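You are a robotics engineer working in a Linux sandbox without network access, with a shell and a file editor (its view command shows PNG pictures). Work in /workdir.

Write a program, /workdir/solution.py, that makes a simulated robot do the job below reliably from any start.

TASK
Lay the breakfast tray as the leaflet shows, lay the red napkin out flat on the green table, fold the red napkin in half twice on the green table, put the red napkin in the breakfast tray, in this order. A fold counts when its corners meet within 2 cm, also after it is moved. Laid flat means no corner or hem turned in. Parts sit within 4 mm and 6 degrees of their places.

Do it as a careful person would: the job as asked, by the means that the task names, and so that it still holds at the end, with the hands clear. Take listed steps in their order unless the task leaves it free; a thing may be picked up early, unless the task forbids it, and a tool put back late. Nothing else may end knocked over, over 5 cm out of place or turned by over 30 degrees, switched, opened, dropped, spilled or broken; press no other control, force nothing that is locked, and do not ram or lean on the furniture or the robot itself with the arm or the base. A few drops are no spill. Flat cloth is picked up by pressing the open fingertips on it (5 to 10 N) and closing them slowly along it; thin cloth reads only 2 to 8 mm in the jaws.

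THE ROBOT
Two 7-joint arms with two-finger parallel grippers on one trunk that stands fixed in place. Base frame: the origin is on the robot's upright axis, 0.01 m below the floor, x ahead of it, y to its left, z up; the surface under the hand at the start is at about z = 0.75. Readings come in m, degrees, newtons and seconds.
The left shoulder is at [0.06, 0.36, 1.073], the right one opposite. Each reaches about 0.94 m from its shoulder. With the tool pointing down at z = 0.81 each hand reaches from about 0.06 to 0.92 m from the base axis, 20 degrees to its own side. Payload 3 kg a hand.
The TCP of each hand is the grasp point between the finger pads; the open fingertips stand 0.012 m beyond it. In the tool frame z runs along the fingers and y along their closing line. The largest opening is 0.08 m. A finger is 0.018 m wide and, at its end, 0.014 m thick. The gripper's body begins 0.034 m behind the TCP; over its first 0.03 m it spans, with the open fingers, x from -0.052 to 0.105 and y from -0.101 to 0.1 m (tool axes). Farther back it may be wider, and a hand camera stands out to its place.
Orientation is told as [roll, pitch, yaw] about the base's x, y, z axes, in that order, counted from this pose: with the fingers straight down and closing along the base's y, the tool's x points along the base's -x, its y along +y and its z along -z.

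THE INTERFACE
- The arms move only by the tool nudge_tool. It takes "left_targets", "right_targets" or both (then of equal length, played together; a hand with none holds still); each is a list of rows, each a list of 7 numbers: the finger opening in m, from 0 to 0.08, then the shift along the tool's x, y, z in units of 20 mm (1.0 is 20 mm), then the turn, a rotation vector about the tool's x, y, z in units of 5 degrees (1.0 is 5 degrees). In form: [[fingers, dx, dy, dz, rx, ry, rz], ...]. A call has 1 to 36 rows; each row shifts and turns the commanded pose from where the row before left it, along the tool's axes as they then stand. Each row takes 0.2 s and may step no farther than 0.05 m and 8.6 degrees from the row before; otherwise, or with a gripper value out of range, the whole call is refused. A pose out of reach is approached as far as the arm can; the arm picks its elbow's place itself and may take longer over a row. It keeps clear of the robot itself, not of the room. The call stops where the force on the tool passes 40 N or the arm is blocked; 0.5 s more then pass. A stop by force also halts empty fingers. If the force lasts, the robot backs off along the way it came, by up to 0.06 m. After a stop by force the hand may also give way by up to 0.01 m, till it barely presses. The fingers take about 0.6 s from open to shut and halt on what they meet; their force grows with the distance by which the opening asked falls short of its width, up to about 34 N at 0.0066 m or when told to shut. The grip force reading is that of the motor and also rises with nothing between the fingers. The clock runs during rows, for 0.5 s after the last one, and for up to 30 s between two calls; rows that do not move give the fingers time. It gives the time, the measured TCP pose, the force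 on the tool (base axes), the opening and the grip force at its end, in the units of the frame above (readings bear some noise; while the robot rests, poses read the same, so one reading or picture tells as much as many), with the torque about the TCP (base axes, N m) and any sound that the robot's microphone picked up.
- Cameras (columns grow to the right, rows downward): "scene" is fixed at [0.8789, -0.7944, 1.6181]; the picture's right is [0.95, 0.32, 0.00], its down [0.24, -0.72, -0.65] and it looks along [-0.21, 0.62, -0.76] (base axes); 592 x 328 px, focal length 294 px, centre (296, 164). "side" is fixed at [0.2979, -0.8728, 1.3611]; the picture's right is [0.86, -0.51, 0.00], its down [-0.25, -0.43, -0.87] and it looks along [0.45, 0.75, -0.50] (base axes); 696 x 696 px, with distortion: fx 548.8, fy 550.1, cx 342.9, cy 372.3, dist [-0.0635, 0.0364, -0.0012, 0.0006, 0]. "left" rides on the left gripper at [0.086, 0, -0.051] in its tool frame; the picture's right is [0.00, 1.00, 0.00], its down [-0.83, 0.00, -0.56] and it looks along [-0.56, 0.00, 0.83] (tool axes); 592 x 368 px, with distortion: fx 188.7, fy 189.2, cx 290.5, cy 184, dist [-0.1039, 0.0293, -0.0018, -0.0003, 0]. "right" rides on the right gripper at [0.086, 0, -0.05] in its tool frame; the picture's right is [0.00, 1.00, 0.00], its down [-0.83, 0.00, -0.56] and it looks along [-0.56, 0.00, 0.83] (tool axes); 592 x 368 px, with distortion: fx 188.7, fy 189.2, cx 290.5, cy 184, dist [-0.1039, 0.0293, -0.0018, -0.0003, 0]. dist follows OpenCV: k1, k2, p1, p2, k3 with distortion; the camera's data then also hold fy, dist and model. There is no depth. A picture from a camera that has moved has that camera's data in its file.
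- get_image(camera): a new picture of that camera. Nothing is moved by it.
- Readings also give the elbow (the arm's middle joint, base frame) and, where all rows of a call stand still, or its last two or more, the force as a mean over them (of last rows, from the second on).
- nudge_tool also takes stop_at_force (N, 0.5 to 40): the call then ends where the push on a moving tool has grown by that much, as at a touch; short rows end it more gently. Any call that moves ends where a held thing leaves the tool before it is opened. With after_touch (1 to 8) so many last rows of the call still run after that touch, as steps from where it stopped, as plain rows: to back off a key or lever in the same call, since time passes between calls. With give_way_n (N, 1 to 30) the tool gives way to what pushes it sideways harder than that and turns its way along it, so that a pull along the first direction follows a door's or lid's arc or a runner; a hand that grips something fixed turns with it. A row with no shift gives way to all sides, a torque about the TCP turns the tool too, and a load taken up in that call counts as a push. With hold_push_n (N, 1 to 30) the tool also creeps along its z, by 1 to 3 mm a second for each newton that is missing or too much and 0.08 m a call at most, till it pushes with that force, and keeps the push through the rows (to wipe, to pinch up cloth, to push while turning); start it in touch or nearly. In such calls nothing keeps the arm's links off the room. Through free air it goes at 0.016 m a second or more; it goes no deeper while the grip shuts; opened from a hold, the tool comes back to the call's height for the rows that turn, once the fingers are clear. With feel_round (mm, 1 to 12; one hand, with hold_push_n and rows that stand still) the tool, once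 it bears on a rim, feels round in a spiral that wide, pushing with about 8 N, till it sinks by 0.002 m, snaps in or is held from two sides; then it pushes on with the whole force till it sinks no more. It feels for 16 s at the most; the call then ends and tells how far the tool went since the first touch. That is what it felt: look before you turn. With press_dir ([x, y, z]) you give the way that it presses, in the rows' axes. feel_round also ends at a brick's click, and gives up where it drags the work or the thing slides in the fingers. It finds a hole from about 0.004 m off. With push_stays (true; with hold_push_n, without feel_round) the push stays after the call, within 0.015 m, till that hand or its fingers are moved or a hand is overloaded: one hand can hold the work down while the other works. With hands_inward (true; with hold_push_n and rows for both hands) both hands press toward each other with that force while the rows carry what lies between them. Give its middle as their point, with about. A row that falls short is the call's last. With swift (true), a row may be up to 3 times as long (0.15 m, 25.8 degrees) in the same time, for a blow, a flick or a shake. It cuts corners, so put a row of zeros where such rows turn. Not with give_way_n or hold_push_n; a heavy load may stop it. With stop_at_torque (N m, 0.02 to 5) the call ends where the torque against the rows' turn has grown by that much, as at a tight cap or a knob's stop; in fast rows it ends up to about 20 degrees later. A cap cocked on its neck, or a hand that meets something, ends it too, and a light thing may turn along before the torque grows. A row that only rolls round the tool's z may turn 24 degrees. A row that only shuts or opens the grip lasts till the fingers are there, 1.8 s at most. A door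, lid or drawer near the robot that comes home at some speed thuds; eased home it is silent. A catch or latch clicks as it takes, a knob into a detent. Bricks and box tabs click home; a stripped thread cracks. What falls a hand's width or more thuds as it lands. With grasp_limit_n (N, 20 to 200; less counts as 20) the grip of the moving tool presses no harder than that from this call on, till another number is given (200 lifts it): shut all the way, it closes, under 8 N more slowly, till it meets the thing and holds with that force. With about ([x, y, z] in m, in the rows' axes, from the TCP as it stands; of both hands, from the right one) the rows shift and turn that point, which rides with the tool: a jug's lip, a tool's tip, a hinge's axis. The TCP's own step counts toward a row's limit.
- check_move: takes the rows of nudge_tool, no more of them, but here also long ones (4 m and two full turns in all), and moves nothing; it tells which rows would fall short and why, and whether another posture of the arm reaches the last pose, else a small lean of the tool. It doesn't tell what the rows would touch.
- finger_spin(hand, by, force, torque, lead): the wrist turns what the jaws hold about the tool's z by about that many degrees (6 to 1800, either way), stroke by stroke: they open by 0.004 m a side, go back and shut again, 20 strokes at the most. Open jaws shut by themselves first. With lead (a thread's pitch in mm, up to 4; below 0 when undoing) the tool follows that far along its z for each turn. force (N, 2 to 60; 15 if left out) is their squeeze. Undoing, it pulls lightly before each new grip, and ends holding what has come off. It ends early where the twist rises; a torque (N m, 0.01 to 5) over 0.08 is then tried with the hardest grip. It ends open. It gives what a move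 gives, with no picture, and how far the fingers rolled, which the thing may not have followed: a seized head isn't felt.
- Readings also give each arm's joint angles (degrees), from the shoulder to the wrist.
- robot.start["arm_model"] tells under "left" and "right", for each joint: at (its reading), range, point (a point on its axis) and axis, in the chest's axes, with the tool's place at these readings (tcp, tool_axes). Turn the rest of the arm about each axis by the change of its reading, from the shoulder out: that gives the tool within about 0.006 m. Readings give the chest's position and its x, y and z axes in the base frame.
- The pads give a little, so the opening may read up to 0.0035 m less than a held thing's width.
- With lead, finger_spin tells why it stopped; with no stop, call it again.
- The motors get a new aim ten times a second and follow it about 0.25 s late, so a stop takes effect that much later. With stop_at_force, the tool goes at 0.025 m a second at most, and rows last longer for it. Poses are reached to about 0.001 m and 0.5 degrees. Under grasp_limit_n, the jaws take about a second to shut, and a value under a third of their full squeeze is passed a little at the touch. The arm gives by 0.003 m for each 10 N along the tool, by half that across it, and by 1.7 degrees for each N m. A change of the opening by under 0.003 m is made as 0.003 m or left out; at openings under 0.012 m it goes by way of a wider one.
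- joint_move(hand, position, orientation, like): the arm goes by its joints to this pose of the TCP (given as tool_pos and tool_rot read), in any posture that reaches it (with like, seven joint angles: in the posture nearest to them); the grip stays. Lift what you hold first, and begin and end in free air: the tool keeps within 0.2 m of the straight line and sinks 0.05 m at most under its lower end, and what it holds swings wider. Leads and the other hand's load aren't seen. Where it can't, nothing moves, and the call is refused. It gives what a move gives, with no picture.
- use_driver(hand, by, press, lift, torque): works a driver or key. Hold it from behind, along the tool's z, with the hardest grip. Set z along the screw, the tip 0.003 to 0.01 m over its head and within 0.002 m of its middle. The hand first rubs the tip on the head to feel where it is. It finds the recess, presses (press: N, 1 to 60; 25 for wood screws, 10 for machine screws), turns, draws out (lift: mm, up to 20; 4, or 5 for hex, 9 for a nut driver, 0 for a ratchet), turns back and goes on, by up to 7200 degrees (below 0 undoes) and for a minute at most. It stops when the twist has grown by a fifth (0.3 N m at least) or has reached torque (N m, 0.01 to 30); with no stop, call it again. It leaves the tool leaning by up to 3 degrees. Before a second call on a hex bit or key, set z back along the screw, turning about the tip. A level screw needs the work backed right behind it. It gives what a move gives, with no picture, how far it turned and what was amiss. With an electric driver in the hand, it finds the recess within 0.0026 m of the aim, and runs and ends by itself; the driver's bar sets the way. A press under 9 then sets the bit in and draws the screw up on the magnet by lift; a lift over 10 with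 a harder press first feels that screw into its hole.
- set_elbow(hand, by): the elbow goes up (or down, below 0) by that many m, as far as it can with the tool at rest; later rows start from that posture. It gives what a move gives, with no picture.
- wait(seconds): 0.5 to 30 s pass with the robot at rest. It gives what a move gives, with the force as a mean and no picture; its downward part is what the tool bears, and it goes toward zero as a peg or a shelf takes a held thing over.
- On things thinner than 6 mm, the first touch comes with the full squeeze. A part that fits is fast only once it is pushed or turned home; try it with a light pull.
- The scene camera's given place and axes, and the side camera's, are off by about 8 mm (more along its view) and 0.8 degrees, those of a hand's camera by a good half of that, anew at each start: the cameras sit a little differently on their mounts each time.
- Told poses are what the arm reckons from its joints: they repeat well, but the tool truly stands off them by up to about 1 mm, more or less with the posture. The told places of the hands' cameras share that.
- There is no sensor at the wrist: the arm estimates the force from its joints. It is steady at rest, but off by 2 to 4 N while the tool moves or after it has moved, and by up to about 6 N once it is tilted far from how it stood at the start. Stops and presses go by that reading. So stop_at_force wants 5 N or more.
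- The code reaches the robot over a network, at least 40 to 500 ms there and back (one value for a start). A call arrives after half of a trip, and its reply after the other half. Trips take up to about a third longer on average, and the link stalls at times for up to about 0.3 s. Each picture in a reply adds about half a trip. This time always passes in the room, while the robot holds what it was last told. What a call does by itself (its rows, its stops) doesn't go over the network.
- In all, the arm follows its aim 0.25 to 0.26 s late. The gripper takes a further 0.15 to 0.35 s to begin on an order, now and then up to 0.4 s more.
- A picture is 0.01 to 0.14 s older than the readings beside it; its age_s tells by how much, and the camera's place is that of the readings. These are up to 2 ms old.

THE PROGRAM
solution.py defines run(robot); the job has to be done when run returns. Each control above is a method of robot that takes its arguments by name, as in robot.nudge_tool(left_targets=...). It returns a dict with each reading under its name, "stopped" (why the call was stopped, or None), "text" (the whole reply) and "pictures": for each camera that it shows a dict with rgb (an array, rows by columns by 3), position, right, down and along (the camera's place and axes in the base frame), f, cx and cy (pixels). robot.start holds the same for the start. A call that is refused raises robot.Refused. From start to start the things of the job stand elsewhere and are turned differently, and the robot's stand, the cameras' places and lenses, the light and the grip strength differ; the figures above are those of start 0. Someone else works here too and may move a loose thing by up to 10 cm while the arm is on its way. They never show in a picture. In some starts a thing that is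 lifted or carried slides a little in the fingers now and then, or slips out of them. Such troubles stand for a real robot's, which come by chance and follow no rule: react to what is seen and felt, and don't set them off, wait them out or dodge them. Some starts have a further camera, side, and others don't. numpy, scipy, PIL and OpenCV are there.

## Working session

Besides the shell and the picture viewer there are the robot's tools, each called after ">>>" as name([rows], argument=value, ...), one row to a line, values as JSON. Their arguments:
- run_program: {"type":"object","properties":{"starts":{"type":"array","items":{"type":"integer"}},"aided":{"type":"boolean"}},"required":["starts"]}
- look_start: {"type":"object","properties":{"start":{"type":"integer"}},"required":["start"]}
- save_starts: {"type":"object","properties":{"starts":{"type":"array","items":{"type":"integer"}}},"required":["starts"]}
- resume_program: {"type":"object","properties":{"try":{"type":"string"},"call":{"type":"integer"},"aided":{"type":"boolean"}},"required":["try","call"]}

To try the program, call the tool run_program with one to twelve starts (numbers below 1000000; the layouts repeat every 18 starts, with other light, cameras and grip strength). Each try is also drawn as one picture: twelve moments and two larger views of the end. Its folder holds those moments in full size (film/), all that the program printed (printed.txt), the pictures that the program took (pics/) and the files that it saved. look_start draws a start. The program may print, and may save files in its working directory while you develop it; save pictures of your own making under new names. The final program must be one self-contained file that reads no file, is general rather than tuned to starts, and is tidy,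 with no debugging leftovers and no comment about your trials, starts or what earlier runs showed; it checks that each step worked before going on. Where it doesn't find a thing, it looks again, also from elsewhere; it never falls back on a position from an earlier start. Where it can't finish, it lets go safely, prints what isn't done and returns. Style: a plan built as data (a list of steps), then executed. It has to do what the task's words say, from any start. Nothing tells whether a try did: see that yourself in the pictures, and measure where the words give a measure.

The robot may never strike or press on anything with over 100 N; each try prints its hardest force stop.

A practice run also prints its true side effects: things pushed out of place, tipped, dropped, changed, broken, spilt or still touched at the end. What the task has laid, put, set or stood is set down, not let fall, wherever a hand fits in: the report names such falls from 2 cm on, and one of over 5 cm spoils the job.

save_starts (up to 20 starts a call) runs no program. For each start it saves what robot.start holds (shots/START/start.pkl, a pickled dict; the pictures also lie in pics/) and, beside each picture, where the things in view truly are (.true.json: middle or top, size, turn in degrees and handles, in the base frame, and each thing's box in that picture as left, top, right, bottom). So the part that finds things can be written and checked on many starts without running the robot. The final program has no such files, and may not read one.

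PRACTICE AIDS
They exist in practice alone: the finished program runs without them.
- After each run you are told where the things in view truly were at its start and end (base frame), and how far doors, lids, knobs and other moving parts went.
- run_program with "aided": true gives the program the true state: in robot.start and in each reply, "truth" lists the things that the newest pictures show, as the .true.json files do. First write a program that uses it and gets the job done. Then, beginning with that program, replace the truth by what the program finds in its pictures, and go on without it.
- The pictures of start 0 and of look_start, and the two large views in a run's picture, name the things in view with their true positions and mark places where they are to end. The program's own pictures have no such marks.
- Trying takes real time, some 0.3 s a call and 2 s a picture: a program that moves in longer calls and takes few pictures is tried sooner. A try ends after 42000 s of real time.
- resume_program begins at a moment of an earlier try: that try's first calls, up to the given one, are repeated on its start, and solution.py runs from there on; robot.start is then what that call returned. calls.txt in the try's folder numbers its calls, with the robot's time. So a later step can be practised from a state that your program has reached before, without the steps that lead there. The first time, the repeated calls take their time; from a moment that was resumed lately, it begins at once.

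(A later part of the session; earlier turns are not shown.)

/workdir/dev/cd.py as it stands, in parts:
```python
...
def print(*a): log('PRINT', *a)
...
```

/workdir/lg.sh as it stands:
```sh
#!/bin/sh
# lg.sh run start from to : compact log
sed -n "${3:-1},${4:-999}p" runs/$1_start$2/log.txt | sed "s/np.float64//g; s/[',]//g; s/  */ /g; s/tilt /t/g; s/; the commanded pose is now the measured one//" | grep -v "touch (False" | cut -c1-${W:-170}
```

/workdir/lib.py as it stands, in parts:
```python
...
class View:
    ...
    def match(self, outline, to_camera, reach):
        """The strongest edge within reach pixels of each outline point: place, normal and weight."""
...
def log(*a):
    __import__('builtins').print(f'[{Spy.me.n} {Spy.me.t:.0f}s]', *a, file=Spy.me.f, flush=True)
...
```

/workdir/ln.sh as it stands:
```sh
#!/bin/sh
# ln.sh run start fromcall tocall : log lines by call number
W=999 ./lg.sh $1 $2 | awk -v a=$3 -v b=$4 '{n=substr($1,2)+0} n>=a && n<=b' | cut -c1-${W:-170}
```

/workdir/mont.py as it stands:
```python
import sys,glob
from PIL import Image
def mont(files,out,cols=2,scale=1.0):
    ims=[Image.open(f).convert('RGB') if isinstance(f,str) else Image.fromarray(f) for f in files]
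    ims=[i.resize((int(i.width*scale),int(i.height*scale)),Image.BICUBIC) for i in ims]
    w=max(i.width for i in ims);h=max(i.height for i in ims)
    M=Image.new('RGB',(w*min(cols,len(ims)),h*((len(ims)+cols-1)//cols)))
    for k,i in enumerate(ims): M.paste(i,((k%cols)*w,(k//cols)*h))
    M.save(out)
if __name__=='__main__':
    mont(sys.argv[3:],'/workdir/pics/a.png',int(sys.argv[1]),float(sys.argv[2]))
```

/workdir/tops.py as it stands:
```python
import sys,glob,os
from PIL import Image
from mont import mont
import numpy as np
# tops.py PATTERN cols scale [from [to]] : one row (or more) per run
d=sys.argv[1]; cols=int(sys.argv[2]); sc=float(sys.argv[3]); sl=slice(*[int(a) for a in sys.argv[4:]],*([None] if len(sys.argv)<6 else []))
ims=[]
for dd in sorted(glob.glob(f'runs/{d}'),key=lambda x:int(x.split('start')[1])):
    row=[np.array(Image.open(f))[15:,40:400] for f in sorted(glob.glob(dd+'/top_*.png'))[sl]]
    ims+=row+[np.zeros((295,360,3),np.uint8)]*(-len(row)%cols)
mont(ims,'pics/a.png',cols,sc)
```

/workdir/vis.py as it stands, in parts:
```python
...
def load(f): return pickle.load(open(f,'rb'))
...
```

```bash
cd /workdir && dmesg 2>/dev/null | tail -5; ls -la --time-style=full-iso runs/063_start20 runs/063_start31 runs/063_start29| cut -c24-; for s in 20 21 22 23 25 26 29 30 31 33; do echo $s $(stat -c %y runs/063_start$s/log.txt | cut -c12-19) $(tail -1 runs/063_start$s/log.txt | cut -c1-150); done; cat dev/debug.py
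```

```text
ent   4096 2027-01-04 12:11:06.819130909 +0000 .
ent   4096 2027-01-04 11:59:44.079102112 +0000 ..
ent  20480 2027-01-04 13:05:57.631269710 +0000 .link
ent   5877 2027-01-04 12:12:09.359133547 +0000 log.txt
ent  12288 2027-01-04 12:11:06.397852749 +0000 pics
ent      0 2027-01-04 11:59:44.409584693 +0000 printed.txt
ent 116287 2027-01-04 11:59:44.089331414 +0000 solution.py
ent 215411 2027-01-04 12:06:49.923120073 +0000 top_0192.png
ent 205318 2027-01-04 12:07:51.823122684 +0000 top_0195.png
ent 205055 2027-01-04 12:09:13.535126131 +0000 top_0214.png
ent 205139 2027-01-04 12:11:37.815132216 +0000 top_0241.png



ent   4096 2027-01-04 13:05:40.795269000 +0000 .
ent   4096 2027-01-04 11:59:44.079102112 +0000 ..
ent  20480 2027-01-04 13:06:02.117061549 +0000 .link
ent   7449 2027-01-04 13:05:57.027269684 +0000 log.txt
ent  12288 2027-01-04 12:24:39.839165201 +0000 pics
ent      0 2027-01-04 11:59:42.973425456 +0000 printed.txt
ent 116287 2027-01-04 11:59:42.574334571 +0000 solution.py
ent 197995 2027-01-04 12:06:27.911119145 +0000 top_0218.png
ent 193363 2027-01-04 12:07:33.971121931 +0000 top_0221.png
ent 189242 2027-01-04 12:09:19.087126365 +0000 top_0238.png
ent 187905 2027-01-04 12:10:39.651129763 +0000 top_0255.png
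ent 186762 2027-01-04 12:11:27.739211473 +0000 top_0272.png
ent 187874 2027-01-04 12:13:37.695137272 +0000 top_0275.png
ent 189854 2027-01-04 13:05:40.923269005 +0000 top_0291.png



ent   4096 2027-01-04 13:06:10.523270253 +0000 .
ent   4096 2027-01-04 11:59:44.079102112 +0000 ..
ent  12288 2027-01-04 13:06:11.374879321 +0000 .link
ent   5089 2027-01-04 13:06:10.531270254 +0000 log.txt
ent  12288 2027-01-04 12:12:10.602299682 +0000 pics
ent      0 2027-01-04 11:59:40.394453521 +0000 printed.txt
ent 116287 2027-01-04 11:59:40.097788879 +0000 solution.py
ent 203076 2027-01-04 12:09:40.431127265 +0000 top_0168.png
ent 197191 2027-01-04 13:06:10.527270254 +0000 top_0222.png
20 12:12:09 [254 507s] stretch 0.236
21 12:57:30 [252 492s] sheet [ 70 373 233 337] 44 ([[-101, 81, 1], [71, -39, 1], [-54, 87, 1], [137, 351, 5]], 0.41, 48)
22 13:05:57 [302 594s] sheet [177 108 233 271] 29 ([[-117, 133, 0], [15, 340, 5], [64, 111, 0], [15, 348, 43]], 0.29, 55)
23 12:22:20 [313 576s] sheet [234 363 256 364] 11 ([[-143, -72, 1], [-177, 290, 1], [13, 315, 29], [12, -39, 5]], 0.66, 29)
25 12:12:42 [236 490s] stretch 0.388
26 12:57:30 [292 515s] sheet [194 233 306 268] 22 ([[-81, 260, 1], [0, 209, 6], [7, 2, 13], [-185, 151, 1]], 0.47, 41)
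29 13:05:57 [291 554s] sheet [ 97 276 136 309] 24 ([[38, 195, 10], [7, 198, 14], [-99, 83, 3], [-177, 174, 28]], 0.29, 42)
30 12:12:51 [261 509s] stretch 0.251
31 13:06:10 [222 521s] sheet [213 109 250 132] 26 ([[-201, 51, 1], [-97, -9, 19], [-81, -20, 12], [-54, 109, 1]], 0.23, 68)
33 12:21:42 [269 543s] stretch 0.287

# ======== development only ========
import pickle, time, traceback
np.set_printoptions(precision=4, suppress=True, linewidth=200)
TRUE = dict(zip(PARTS, ['blue juice glass', 'white egg cup', 'small honey jar', 'salt shaker', 'white egg']))
JOINTS = []
class Spy:
    me = None
    def __init__(s, robot):
        s.r = robot; s.start = robot.start; s.Refused = robot.Refused; s.n = 0; s.t = 0; s.truth = {}; Spy.me = s; s.last = None; s.pics = {}; s.f = open('log.txt', 'w'); s.t0 = time.time()
    def __getattr__(s, name):
        def call(**kw):
            r = getattr(s.r, name)(**kw); s.n += 1
            if 'time_s' in r: s.t = r['time_s']; s.last = r; JOINTS.append((s.n, {k: r[k] for k in r if k.endswith(('angles', 'elbow', 'tool_pos', 'tool_rot', '_force', 'gap'))}))
            for t in r.get('truth') or []: s.truth[t['name'] + ('_top' if 'top' in t else '')] = t
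            ex = [l for l in r['text'].split('\n') if not l.startswith(('left_', 'right_', 'chest', 'time_s', 'left joints', 'right joints', 'taken', 'stops so far', 'hardest press')) and 'as much as was asked' not in l]
            if ex and name != 'check_move': log('  !', name, str(ex)[:260])
            if name == 'check_move': s.checked = r['text']
            if name == 'get_image':
                c = kw['camera']; s.pics[s.n] = dict({k: v for k, v in r['pictures'][c].items() if k != 'rgb'}, cam=c, truth=dict(s.truth), read={k: v for k, v in (s.last or {}).items() if k not in ('text', 'truth', 'pictures')})
            return r
        return call
def log(*a):
    __import__('builtins').print(f'[{Spy.me.n} {Spy.me.t:.0f}s]', *a, file=Spy.me.f, flush=True)
def true_frame(part):
    t = Spy.me.truth.get(TRUE[part])
    return None if t is None else level_frame(t['centre'], t['yaw'] - 90, t['tilt'])
def fr(f): return None if f is None else f'{(f[:3, 3] * 1e3).round(1)} tilt {angle_between(f[:3, 2], UP):.1f}@{bearing(f[:, 2]):.0f}'
def trace(name, after=None, before=None, owner=None):
    fn = getattr(owner, name) if owner else globals()[name]
    def w(*a, **k):
        if before: log(name, '>', before(*a, **k))
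        try: r = fn(*a, **k)
        except Setback as e:
            if not getattr(e, 'seen', 0): log('SETBACK in', name, e); e.seen = 1
            raise
        if after: log(name, after(r, *a, **k))
        return r
    setattr(owner, name, w) if owner else globals().__setitem__(name, w)
def true_held(b, hand, part):
    t = true_frame(part)
    return None if t is None else inverse(tool_frame(b.arms.measured(hand))) @ t
trace('locate', lambda r, b, p: (p.name, [q.name[:5] for q in b.parts], fr(b.parts[p]), fr(true_frame(p))))
trace('uncover', lambda r, b, p: p.name)
trace('make_room', lambda r, b, p: p.name)
trace('plan_transfer', lambda r, b, p, g: r and (r.hand, round(float(r.cost), 1), r.take.round(3).tolist(), r.give.round(3).tolist(), 'direct' if r.goal is g else 'relay'))
trace('pick_up', lambda r, b, h, p, t: (fr(r), fr(true_held(b, h, p)), b.arms.opening(h)))
trace('check_hold', lambda r, b, h, p, held, v: ('same' if r is held else 'SLID ' + fr(r), fr(true_held(b, h, p)), b.arms.opening(h)))
trace('touch', lambda r, a, h, g, *x: (r, ((a.measured(h) - g)[:3] * 1e3).round(1).tolist(), a.force(h).tolist()), owner=Arms)
trace('seen_in_seat', lambda r, b, p, pl, h: ('goal', fr(seat(b, p, pl)), 'seen', fr(r), 'true', fr(true_frame(p))))
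trace('lay_part')
BENCH = []
_init = Bench.__init__
def _keep(self, robot): _init(self, robot); BENCH.append(self)
Bench.__init__ = _keep
def spied(fn):
    def run(robot):
        spy = Spy(robot)
        try: fn(spy)
        except Exception as e: type(e).__name__ == 'TimeUp' or log(traceback.format_exc()) or __import__('builtins').print(traceback.format_exc()[-200:])
        finally:
            b = BENCH[-1]
            log('END real', round(time.time() - spy.t0))
            pickle.dump(dict(joints=JOINTS, pics=spy.pics, mount={h: (m.told, m.error) for h, m in b.arms.mount.items()}, table=b.table, half=b.table_half, tray=b.tray), open('data.pkl', 'wb'))
    return run
```

```bash
cd /workdir && python3 tops.py '063_start35' 7 0.55; python3 sq.py 051 | cut -c1-420
```

```text
0: 230S^=.33 258S^ xl one=.37 289S^=.39 315Sv=.93 340T^=.99 | 361F1=.5 [10,16] | 389F2p5=.31 [160] <is askew> 425Sv=.54 450Sv xl 464S^=.71 489Tv=.88 512Cv=.89 531S^=.77 556Sv=.75 581S^=.89 606Tv=.83 629S^ <lie flat>=.8 655Sv=.91 680S^=.82 705C^=.98 | 722F1=.51 [11,16] | 750F2p5=.34 [207] <is askew> 785Sv=.7
1: one=.5 230Sv=.66 255S^ xr 269S^=.83 296Tv=.88 319Tv=.93 342Tv=.93 365Cv=.93 384Tv=.93 407Tv=.92 430Tv <lie flat>=.92 455Cv=.87 474Tv=.89 498Cv=.88 517Tv=.92 540Tv=.93 563Tv=.94 586Cv=.93 605Tv <lie flat>=.92 631Sv=.94 656Tv=.9 679Tv=.9 702Tv=.82 726S^=.78 752Cv <measured one> 772Sv=.28 802Sv=.29 830S^=.37
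3: one=.24 254S^=.47 282Tv=.96 305Sv=.87 330T^ xl xr <measured one> 338Cv <measured one> 356S^=.37 384Sv=.55 413S^=.63 438Cv=.93 457Tv=.87 480C^=.97 | 497F1=.51 [12,13] | 525F2p9=.31 [157] <is askew> 560Sv=.57 585Sv=.42 613S^=.47 641C^=.45 663Sv=.46 692C^=.46 714Sv=.47 743S^ <lie flat>=.46 773S^=.47 800S^=.44 828Sv=.59
6: one=.3 214Sv=.5 240T^=.88 264Sv=.86 289C^=.87 308Sv=.85 333T^=.88 356Sv <lie flat>=.81 382S^=.85 408Sv=.77 433S^=.92 458Cv xl 472S^=.87 497Cv=.97 | 514F1 [15,16] <fell short> | 539F1=.51 548Tv [10,181] <this fold>=.5 577S^=.46 605Cv=.93 624T^=.88 647Sv=.84 672S^=.96 | 696F1=.5 [10,13] | 724F2p5=.29 [86] <is askew> 762Sv=.31 790S^=.5 818Sv=.58 846T^=.96
20: one=.38 218S^=.43 246Sv=.68 270S^=.77 297Sv=.85 322T^=.93 347Tv=.97 | 368F1=.51 [6,17] | 396F2p5=.27 [44] <is askew> 431Sv=.44 461S^=.91 487Tv=.99 | 508F1=.51 [11,39] | 536F2p9=.3 [118] <is askew> 573Sv=.66 598S^=.92 624Sv=.93 649T^=.95 674Tv <the fingers> 689Cv xr 703Cv <the fingers> 716Tv=.92 739Tv <the fingers> 754Cv <the fingers> 767Tv <the fingers> 783Tv xl xr 797Cv xr <measured one> 811Tv <the fingers> 827C
27: one=.25 254Sv=.43 282S^ <the fingers> one=.36 320Sv xl 334Sv=.48 365S^=.96 391Cv=.9 410Tv=.96 | 431F1=.51 [17,31] | 459F2p9=.3 [126] <is askew> one=.45 512Sv=.61 537C^=.96 557Tv=.98 580T^=.89 604Sv=.81 629Sv xl 643S^=.81 668Cv=.81 687S^=.83 712Sv=.8 737S^=.83
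28: one=.18 248Sv xl xr <fell short> 256Sv=.32 285S^=.54 314Tv=.85 337S^=.86 362Sv xl 376S^=.9 401T^=.8 424S^=.78 449Sv xl 463Sv=.81 488T^=.93 511C^=.96 530Cv=.98 | 547F1 [13,20] <fell short> | 573F1=.51 581Cv [14,18] <this fold>=.48 607T^=.46 633Sv=.43 662S^=.48 689Cv=.41 711S^=.67 736Sv=.87 761Cv xl xr 775Cv xl xr
30: one=.29 259Sv=.43
31: one=.45 265Cv=.53 289S^=.84 314Cv=.96 333Tv=.92 356T^=.95 379Cv=.99 | 396F1=.51 [9,13] | 424F2p5=.27 [60] <in view> <in view> <fell short> <fell short> <neatly folded> 519Sv xl 533Sv=.46 one=.29 575S^=.38 602Sv=.54 627Sv=.65 652Sv <the fingers> one=.2 one=.28 706Sv=.49 735S^=.86 760Cv xr 774Cv=.95 | 791F1=.5 [18,31]
32: one=.38 267Sv=.52 296S^=.91 321Cv=.94 340C^ xl xr | 352F1 [3,11] <fell short> | 378F1=.51 386Cv [358,365] <this fold>=.98 | 405F1 [5,8] <fell short> | 430F1=.5 439Cv [6,136] <this fold>=.44 464Cv=.46 486Cv=.51 505Tv=.93 528Cv=.96 547Cv=.94 567T^=.79 590Tv=.83 614S^ <lie flat>=.86 641Sv=.89 666S^=.89 691Tv=.92 714Cv=.97 | 731F1 [8,14] <fell short> | 756F1=.51 765C^ [6,18] <this fold>=.49 789Tv=.97 | 810F1 [9,9] <f
34: one=.31 246S^=.41 274Sv=.77 299S^=.88 325Sv xl 339Sv=.87 364S^=.77 389Sv=.85 414S^=.7 439Sv=.63 464S^=.85 490Sv=.82 515C^ <lie flat>=.87 538Sv xl xr 552Sv xl xr 566Sv=.76 591S^=.88 617Sv xl 631Sv xl 645T^=.84 668Sv=.8 693T^=.81 716Sv=.82 741S^=.83 768Sv xr 782S^=.75 808S^=.83 834Sv=.94 859C^=.97 880Cv xl xr 894C^=.98
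35: 239Sv
```

View /workdir/pics/a.png

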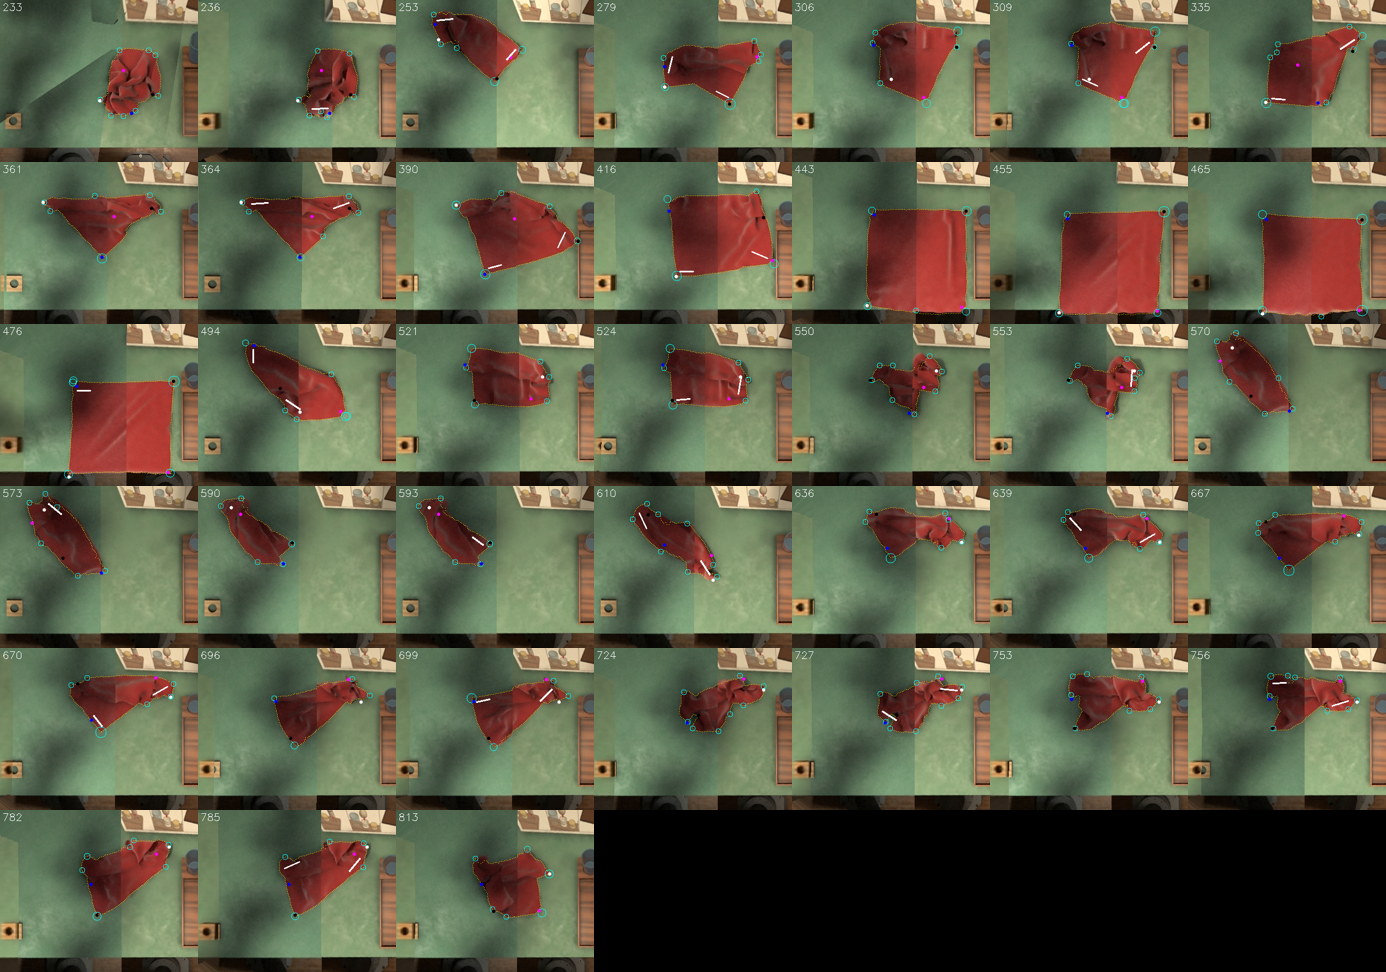

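```bash
cd /workdir && W=200 ./ln.sh 063 19 488 690 | grep -v '^\S* \S*   !' | head -70; python3 tops.py '063_start19' 7 0.55; /usr/bin/time -v env OMP_NUM_THREADS=1 python3 mock.py 2>&1 | grep -E 'Maximum res|Elapsed'
```

```text
[488 1104s] HANG2 taut 192
[492 1116s] PINCH l gap 0.06 1.8 [-177 273] yaw -27 lean 0 sw 2
[492 1116s] PINCH r gap 0.048 2.1 [-197 -4] yaw 24 lean 0 sw 1
[501 1137s] lay ([-223 176] 192 run60 [1.8 2.1] [[-314 -202 1] [-329 170 1] [25 126 14] [23 -132 51]])
[506 1146s] let_go_of_hem [[-278 -231 2] [-302 136 1] [53 152 2] [70 -164 1]]
[510 1151s] sheet [360 345 366 370] 14 ([[75 410 1] [99 41 1] [-266 24 1] [-285 353 1]] 0.95 18)
[519 1172s] pull_taut (True 40 [363 504 352 362 509 355])
[522 1175s] sheet [356 340 365 364] 9 ([[54 409 2] [87 47 1] [-274 26 1] [-297 381 1]] 0.93 19)
[530 1189s] pull_taut (True 31 [369 529 366 370 511 365])
[533 1192s] sheet [366 356 374 370] 5 ([[53 408 1] [78 40 1] [-291 7 1] [-311 371 1]] 0.97 13)
[540 1206s] pull_taut (True 23 [372 519 360 373 521 366])
[543 1210s] sheet [368 353 375 372] 10 ([[41 412 1] [76 41 1] [-296 17 1] [-318 383 1]] 0.97 19)
[547 1218s] HANG2 taut 192
[550 1228s] ! nudge_tool [stopped in row 10 (right hand): the force on the tool passed its limit at 63 N (the readings are from after the stop)]
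[555 1236s] PINCH l gap 0.048 MISS [-305 339] yaw 8 lean 0 sw -8
[555 1236s] PINCH r gap 0.048 47.9 [-283 61] yaw 14 lean 0 sw 10
[555 1236s] PRINT lay the napkin out flat: the fingers did not catch the napkin
[560 1243s] sheet [368 363 372 370] 9 ([[37 412 1] [74 44 1] [-295 12 1] [-330 377 1]] 0.97 17)
[560 1243s] FOLD 1 0.06 A
[563 1248s] sheet [367 363 372 371] 9 ([[37 412 1] [74 44 1] [-295 12 1] [-330 377 1]] 0.97 17)
[568 1257s] sheet [370 366 375 373] 9 ([[37 412 1] [74 44 1] [-295 12 1] [-330 377 1]] 0.97 17)
[571 1265s] F0 [[-185 -178 1] [-182 192 1] [189 184 1] [184 -183 1]]
[573 1284s] PINCH l gap 0.06 2.1 [-145 379] yaw -72 lean 0 sw 19
[573 1284s] PINCH r gap 0.06 2.2 [-110 51] yaw 108 lean 0 sw 21
[573 1284s] F1 [[-161 -183 1] [-162 190 1] [164 186 1] [161 -181 1]] [2.1 2.2]
[576 1285s] HALF [[-158 -183 1] [-158 190 1] [159 184 1] [159 -178 1]] [0.49596489598455806 0.015767646648242775 0.05 197.63606930702161]
[577 1288s] HANG [[-21 -184 30] [-2 183 29] [-1 184 28] [5 -179 32]] [2.1 2.2]
[581 1300s] lay ([-144 284] 147 run130 [2.1 2.2] [[-166 -185 8] [-167 189 1] [-159 186 2] [-161 -181 6]])
[584 1305s] push_over [[-167 -185 8] [-167 189 1] [-160 186 2] [-162 -180 6]]
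[587 1308s] sheet [182 370 183 372] 8 ([[106 297 8] [-160 32 1] [-162 40 2] [99 297 6]] 0.5 19)
[587 1308s] FOLDED [374 371 7 8 370 366]
[587 1308s] FOLD 2 0.08 A
[590 1310s] sheet [182 369 183 372] 9 ([[106 297 8] [-160 32 1] [-162 40 2] [99 297 6]] 0.5 19)
[594 1316s] sheet [178 374 180 375] 17 ([[106 297 8] [-160 32 1] [-162 40 2] [99 297 6]] 0.5 19)
[595 1316s] CANNOT left hand would fall short: row 16 19 (row 16: the arm would meet the other arm; short by 0.034 m and 5.0 degrees; another posture of the arm reaches the last pose)
[596 1316s] CANNOT left hand would fall short: row 16 19 20 (row 16: the arm would meet the other arm; short by 0.019 m and 3.0 degrees; another posture of the arm reaches the last pose)
[599 1323s] F0 [[190 -89 8] [-185 -98 1] [-181 -90 2] [185 -83 6]]
[601 1341s] PINCH l gap 0.08 2.9 [-142 282] yaw -35 lean 0 sw -12
[601 1341s] PINCH r gap 0.08 3.2 [-44 178] yaw 145 lean 0 sw 20
[601 1341s] F1 [[151 -87 1] [-147 -98 1] [-145 -91 1] [163 -63 10]] [2.9 3.2]
[604 1342s] HALF [[141 -87 1] [-139 -96 1] [-139 -89 1] [155 -62 11]] [0.5267310528577087 0.03733247193038907 0.05 55.021732593876976]
[605 1344s] HANG [[9 -93 47] [1 -95 50] [-1 -90 46] [12 -44 17]] [2.9 3.2]
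[609 1355s] lay ([0 167] 12 run130 [2.9 3.2] [[-136 -96 1] [-148 -96 3] [-146 -91 3] [-175 -47 1]])
[612 1360s] push_over [[-136 -96 1] [-148 -96 3] [-146 -91 3] [-175 -47 1]]
[615 1363s] sheet [190 196 193 181] 16 ([[-135 71 1] [-148 71 3] [-146 76 3] [-174 120 1]] 0.29 21)
[615 1363s] FOLDED [13 12 62 6 56 52]
[618 1369s] sheet [195 209 197 192] 15 ([[-135 71 1] [-148 71 3] [-146 76 3] [-174 120 1]] 0.29 21)
[618 1369s] DOWN [13 12 62 6 56 52]
[620 1372s] KSHOT out [13 12 62 6 56 52]
[623 1381s] KSHOT in [13 12 62 6 56 52]
[626 1385s] sheet [189 197 192 181] 16 ([[-135 71 1] [-148 71 3] [-146 76 3] [-174 120 1]] 0.29 21)
[626 1385s] packet_frame (PACKET [13 12 62 6 56 52])
[633 1405s] slide_packet ([[-126 -20 1] [-135 -12 3] [-131 -9 3] [-123 43 1]] [13 12 63 6 56 52])
[635 1408s] sheet [210 190 191 191] 16 ([[-216 96 1] [-208 105 3] [-205 101 3] [-153 93 1]] 0.28 21)
[639 1420s] PINCH r gap 0.055 2.9 [-192 -130] yaw 11 lean 0 sw 20
[643 1432s] push_over [[-187 -25 26] [-185 -14 26] [-184 -12 25] [-181 37 20]]
[643 1432s] draw_over_rim ([[-112 -25 26] [-110 -14 26] [-109 -12 25] [-106 37 20]] [11 13 63 2 52 50])
[645 1435s] sheet [212 200 204 191] 20 ([[-222 -202 26] [-211 -204 26] [-209 -205 25] [-160 -209 20]] 0.28 41)
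[645 1435s] packet_frame (PACKET [11 13 63 2 52 50])
[650 1444s] slide_packet ([[-127 -2 7] [-122 5 11] [-123 8 10] [-111 57 19]] [9 10 62 3 54 52])
[652 1446s] sheet [212 194 206 190] 22 ([[-308 -243 7] [-300 -241 11] [-299 -238 10] [-255 -212 19]] 0.28 36)
[652 1446s] packet_frame (PACKET [9 10 62 3 54 52])
[657 1456s] slide_packet ([[-98 26 8] [-71 3 62] [-97 22 37] [-99 67 7]] [65 29 41 41 89 54])
[659 1458s] sheet [185 212 197 195] 21 ([[-315 -244 8] [-309 -280 62] [-318 -248 37] [-287 -214 7]] 0.25 62)
[659 1458s] packet_frame (PACKET [65 29 41 42 89 54])
[664 1468s] slide_packet ([[-105 16 12] [-33 11 38] [-103 9 39] [-108 56 7]] [77 28 40 70 92 57])
[664 1468s] PRINT put the napkin in the tray: the napkin does not lie within the tray
[669 1473s] sheet [170 281 177 214] 16 ([[-334 -248 12] [-284 -308 12] [-338 -255 39] [-308 -217 7]] 0.25 51)
[675 1504s] PINCH r gap 0.06 3.7 [-197 -384] yaw 0 lean 0 sw -2
[681 1523s] lay ([-162 -31] -105 run10 [80.0 3.7] [[-116 -30 1] [-32 -43 2] [-55 -102 1] [-82 -67 1]])
```

View /workdir/pics/a.png

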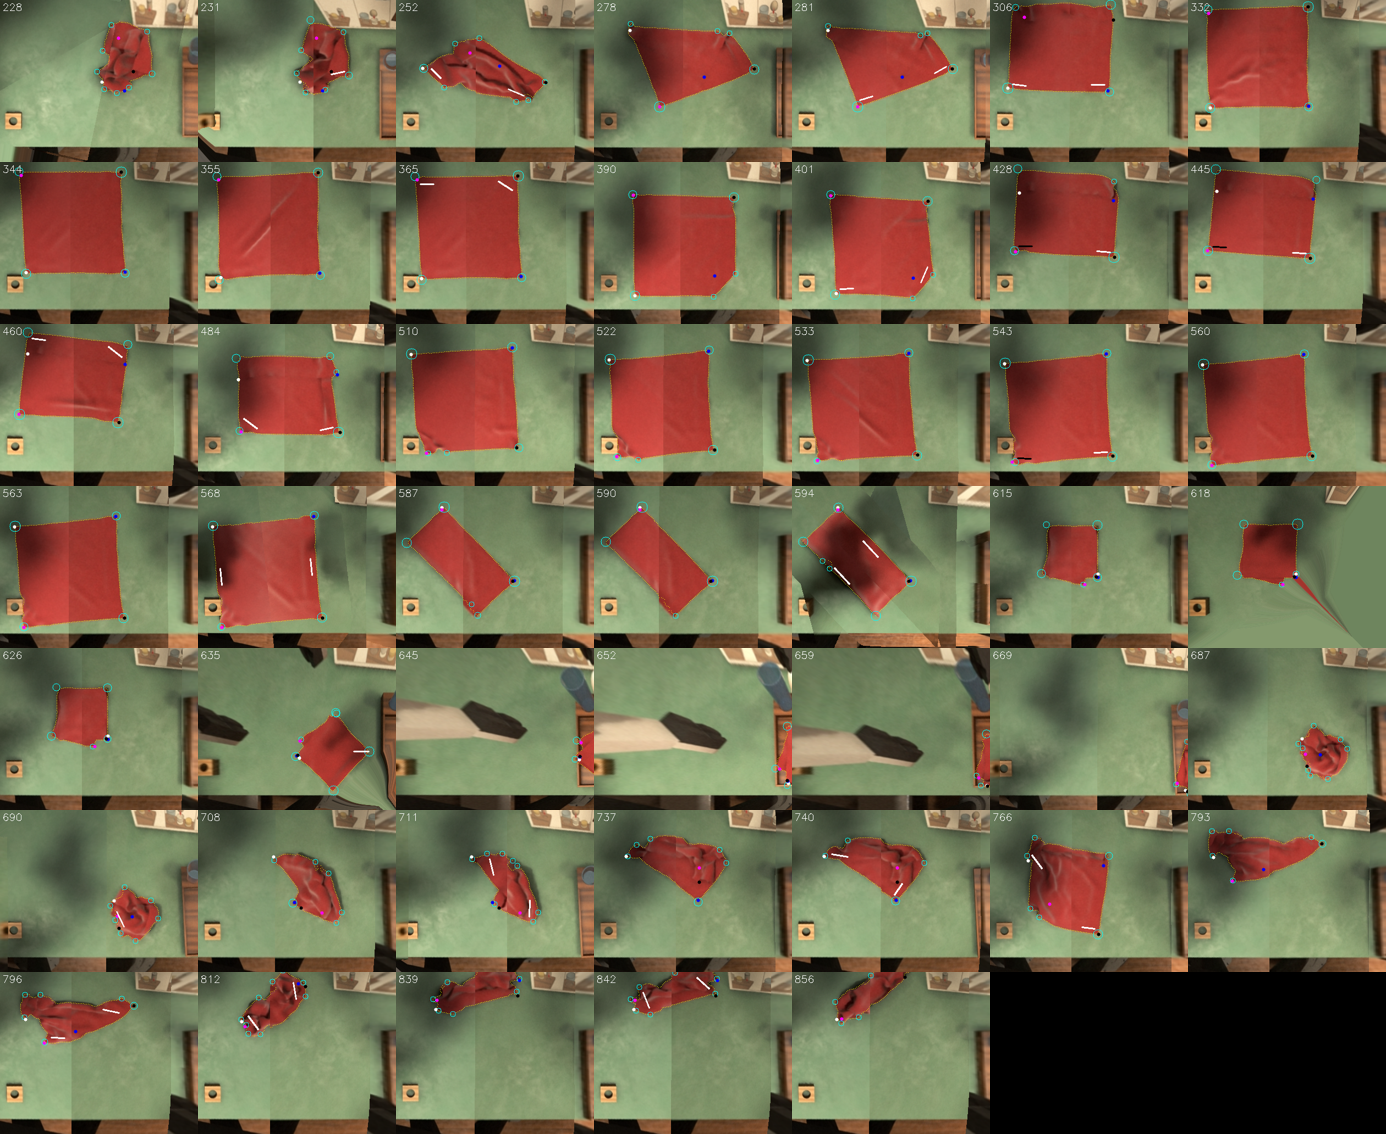

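```bash
cd /workdir
cat > t15.py <<'E'
"""measured roll of the hand at each pinch"""
import pickle,glob,re,sys,numpy as np
rows=[]
for d in sorted(sum((glob.glob(f'runs/{a}_*') for a in sys.argv[1:]),[])):
    try: J=dict(pickle.load(open(d+'/data.pkl','rb'))['joints'])
    except Exception: continue
    ks=sorted(J)
    for l in open(d+'/log.txt'):
        m=re.match(r'\[(\d+) \d+s\] PINCH (\w) gap (\S+) (\S+)',l)
        if not m: continue
        n=int(m[1]); h={'l':'left','r':'right'}[m[2]]; g=float(m[3])
        c=[k for k in ks if k<=n]
        if m[4]=='MISS' or float(m[4])>20: c=c[:-4]
        k=[k for k in c if abs(J[k][h+'_finger_gap']-g)<.004]
        if not k: continue
        k=k[-1]; k2=ks[ks.index(k)+1]
        rows.append((d[5:],n,h[0],g,m[4],J[k][h+'_tool_rot'][:2],J[k2][h+'_tool_rot'][:2],J[k][h+'_force'][2],J[k2][h+'_force'][2],J[k][h+'_tool_pos'][2]-J[k2][h+'_tool_pos'][2]))
ok=[r for r in rows if r[4]!='MISS']; ms=[r for r in rows if r[4]=='MISS']
for name,s in(('ok',ok),('miss',ms)):
    print(name,len(s),'|roll| before',np.percentile([abs(r[5][0]) for r in s],[25,50,75,90]),'after',np.percentile([abs(r[6][0]) for r in s],[25,50,75,90]),'Fz before',np.percentile([r[7] for r in s],[10,50,90]).round(1),'after',np.percentile([r[8] for r in s],[10,50,90]).round(1))
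for r in rows:
    if r[3]==.08: print(*r[:-1],round(r[-1]*1e3,1))
E
python3 t15.py 051 063 042| head -50; ls -d runs/05[2-9]* runs/06[0-2]* | tr '\n' ' '; cat mock.py
```

```text
ok 853 |roll| before [0.  0.1 0.2 0.3] after [0.1 0.2 0.3 0.4] Fz before [-1.   0.6  2.2] after [ 6.3  9.  10.7]
miss 66 |roll| before [0.  0.1 0.2 0.2] after [0.1 0.2 0.3 0.4] Fz before [-0.8  0.6  1.9] after [-0.4  8.   9.8]
042_start13 503 l 0.08 3.5 [0.0, 0.1] [-0.1, -0.1] -0.6 4.3 2.6
042_start13 503 r 0.08 2.9 [0.0, 0.0] [0.0, 0.0] -1.8 5.5 3.3
051_start0 402 l 0.08 15.0 [-0.1, 0.0] [0.4, 0.0] -0.3 4.4 1.5
051_start0 402 r 0.08 2.9 [0.0, -0.2] [-0.3, -0.2] 0.8 5.4 2.3
051_start0 763 l 0.08 15.0 [0.1, 0.0] [0.2, -0.3] 0.2 4.3 1.6
051_start0 763 r 0.08 14.4 [0.1, 0.1] [0.0, 0.1] 1.5 4.4 2.4
051_start20 408 l 0.08 13.7 [0.0, 0.1] [0.0, 0.0] -0.8 5.1 2.4
051_start20 408 r 0.08 3.2 [0.0, -0.2] [-0.2, -0.1] 1.6 4.8 2.3
051_start20 548 l 0.08 2.9 [0.0, -0.1] [0.1, -0.3] -0.2 9.6 2.5
051_start20 548 r 0.08 14.0 [0.1, -0.1] [-0.2, -0.1] 0.8 8.4 2.9
051_start27 472 l 0.08 14.1 [-0.3, 0.1] [0.1, -0.4] -1.1 9.0 1.9
051_start27 472 r 0.08 3.4 [0.1, -0.1] [-0.2, -0.1] 1.2 7.0 2.3
051_start3 537 l 0.08 2.4 [0.1, 0.0] [0.1, -0.5] 0.1 11.2 1.5
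051_start3 537 r 0.08 2.5 [0.0, -0.1] [-0.1, -0.1] 3.4 10.6 0.9
051_start31 437 l 0.08 5.2 [0.0, 0.1] [0.1, -0.2] -0.3 6.9 3.0
051_start31 437 r 0.08 14.3 [0.0, 0.1] [0.1, 0.0] -1.1 5.0 1.9
051_start6 737 l 0.08 3.3 [-0.1, -0.2] [-0.3, -0.1] 1.1 5.3 3.6
051_start6 737 r 0.08 2.9 [0.0, -0.2] [0.1, 0.1] 2.7 4.4 2.2
063_start19 601 l 0.08 2.9 [0.0, 0.0] [0.1, -0.2] 0.6 5.9 3.4
063_start19 601 r 0.08 3.2 [0.0, 0.0] [-0.4, 0.1] 0.4 5.7 2.3
runs/052_start7 runs/053_start7 runs/054_start7 runs/055_start7 runs/056_start0 runs/057_start7 runs/058_start7 runs/059_start7 runs/060_start7 runs/061_start7 runs/062_start7 """smoke test of the napkin stage of solution.py with a kinematic fake robot"""
import os,sys,pickle,numpy as np,cv2,inspect
os.makedirs('/tmp/mock',exist_ok=True); sys.path.insert(0,'/workdir'); os.chdir('/tmp/mock')
import solution as S
from solution import *
D=pickle.load(open('/workdir/runs/015_start8/data.pkl','rb')); P0=[p for p in D['pics'].values() if p['cam']=='left'][0]
def rect(f,x0,x1,w): return placed(f,[[x1,w/2,0],[x0,w/2,0],[x0,-w/2,0],[x1,-w/2,0]])
class R:
    class Refused(Exception): pass
    def __init__(s):
        s.f={h:tool_frame(pose([.5,.25*SIDE[h],1.0])) for h in HANDS}; s.g=dict.fromkeys(HANDS,.08); s.cloth=rect(D['table']@level_frame([-.14,.1,0]),-.1,.1,.3); s.start=s.wait()
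        K=np.array([[P0['f'],0,P0['cx']-.5],[0,P0['fy'],P0['cy']-.5],[0,0,1]]); px=np.indices((368,592))[::-1].reshape(2,-1).T.astype(float)
        s.rays=np.c_[cv2.undistortPoints(px[:,None],K,np.array(P0['dist'],float))[:,0],np.ones(len(px))]
    def wait(s,**k):
        r={'time_s':0,'text':'time_s','stopped':None,'chest axes':np.eye(3),'chest position':[0,0,1.073],'truth':[dict(name='red napkin',own_corners=s.cloth,lies_open=1,centre=s.cloth.mean(0),top_z=.75)]}
        for h in HANDS: p=tool_pose(s.f[h]); r.update({h+'_tool_pos':p[:3],h+'_tool_rot':p[3:],h+'_finger_gap':max(s.g[h],.002),h+'_force':[0,0,0],h+'_elbow':[.1,.36*SIDE[h],1.3],h+'_joint angles':[0]*7})
        return r
    def joint_move(s,**k): return s.wait()
    def check_move(s,**k): return {'text':''}
    def nudge_tool(s,**k):
        n={len(k[h+'_targets']) for h in HANDS if h+'_targets' in k}; assert len(n)==1 and 0<max(n)<=36
        for h in HANDS:
            f0=s.f[h]
            for r in k.get(h+'_targets',[]):
                r=np.array(r); m=3 if k.get('swift') else 1; assert 0<=r[0]<=.08 and norm(r[1:4])*.02<=.05*m and norm(r[4:])*5<=8.6*m,r
                s.g[h]=r[0]; s.f[h]=s.f[h]@frame(Rotation.from_rotvec(r[4:]*5,degrees=True).as_matrix(),r[1:4]*.02)
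            if h+'_targets' in k and k.get('hold_push_n') and s.g[h]==.08: s.cloth=placed(s.f[h]@inverse(f0),s.cloth)
        return s.wait()
    def get_image(s,camera):
        h=camera if camera in HANDS else 'left'; t,e=D['mount'][h]; c=s.f[h]@t; ct=c@shifted(np.eye(4),e); d=s.rays@ct[:3,:3].T
        p=ct[:3,3]+d*((D['table'][2,3]-ct[2,3])/np.minimum(d[:,2],-1e-3))[:,None]; im=np.full((len(p),3),120,np.uint8)
        for q,col in ((rect(D['table'],-.35,.35,.99),(100,130,95)),(rect(D['tray'],-.158,.158,.248),(140,80,45)),(rect(D['table']@level_frame([.2,-.2,0]),-.1,.1,.42),(220,210,200)),(s.cloth,(200,50,50))):
            im[np.all([np.cross(b-a,p-a)[:,2]>0 for a,b in zip(q,np.roll(q,-1,0))],0)]=col
        r=s.wait(); r['pictures']={camera:dict({k:P0[k] for k in ('f','fy','cx','cy','dist')},rgb=im.reshape(368,592,3),position=c[:3,3],right=c[:3,0],down=c[:3,1],along=c[:3,2])}; return r
r=R()
def bearings(b):
    for h in HANDS: b.arms.mount[h].error=D['mount'][h][1]
    b.table,b.table_half,b.tray=D['table'],D['half'],D['tray']; b.map_table(b.look_from_above())
_lay=Lift.lay
def lay(l,lane,d,*a): _lay(l,lane,d,*a); r.cloth=rect(level_frame([*lane[:2],l.bench.top],lane[3]),.015-d.length,.015,.185 if d.width==SECOND_FOLD.drape.width else .364)
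Lift.lay=lay
_un=Lift.push_over
def un(l,*a):
    _un(l,*a)
    if len(l.pinches)==1: r.cloth=rect(D['tray']@level_frame([-.03,0,0],45),-.09,.09,.18)
Lift.push_over=un
S.PLAN[:]=[Step('b',bearings,(),1)]+[s._replace(attempts=2) for s in S.PLAN if 'napkin' in s.name and 'off' not in s.name]
S.run(r)
if os.path.exists('log.txt'): os.system("grep -A12 -E 'Traceback' log.txt | tail -8; grep -E 'PRINT|END' log.txt | cut -c1-150; rm log.txt")
```

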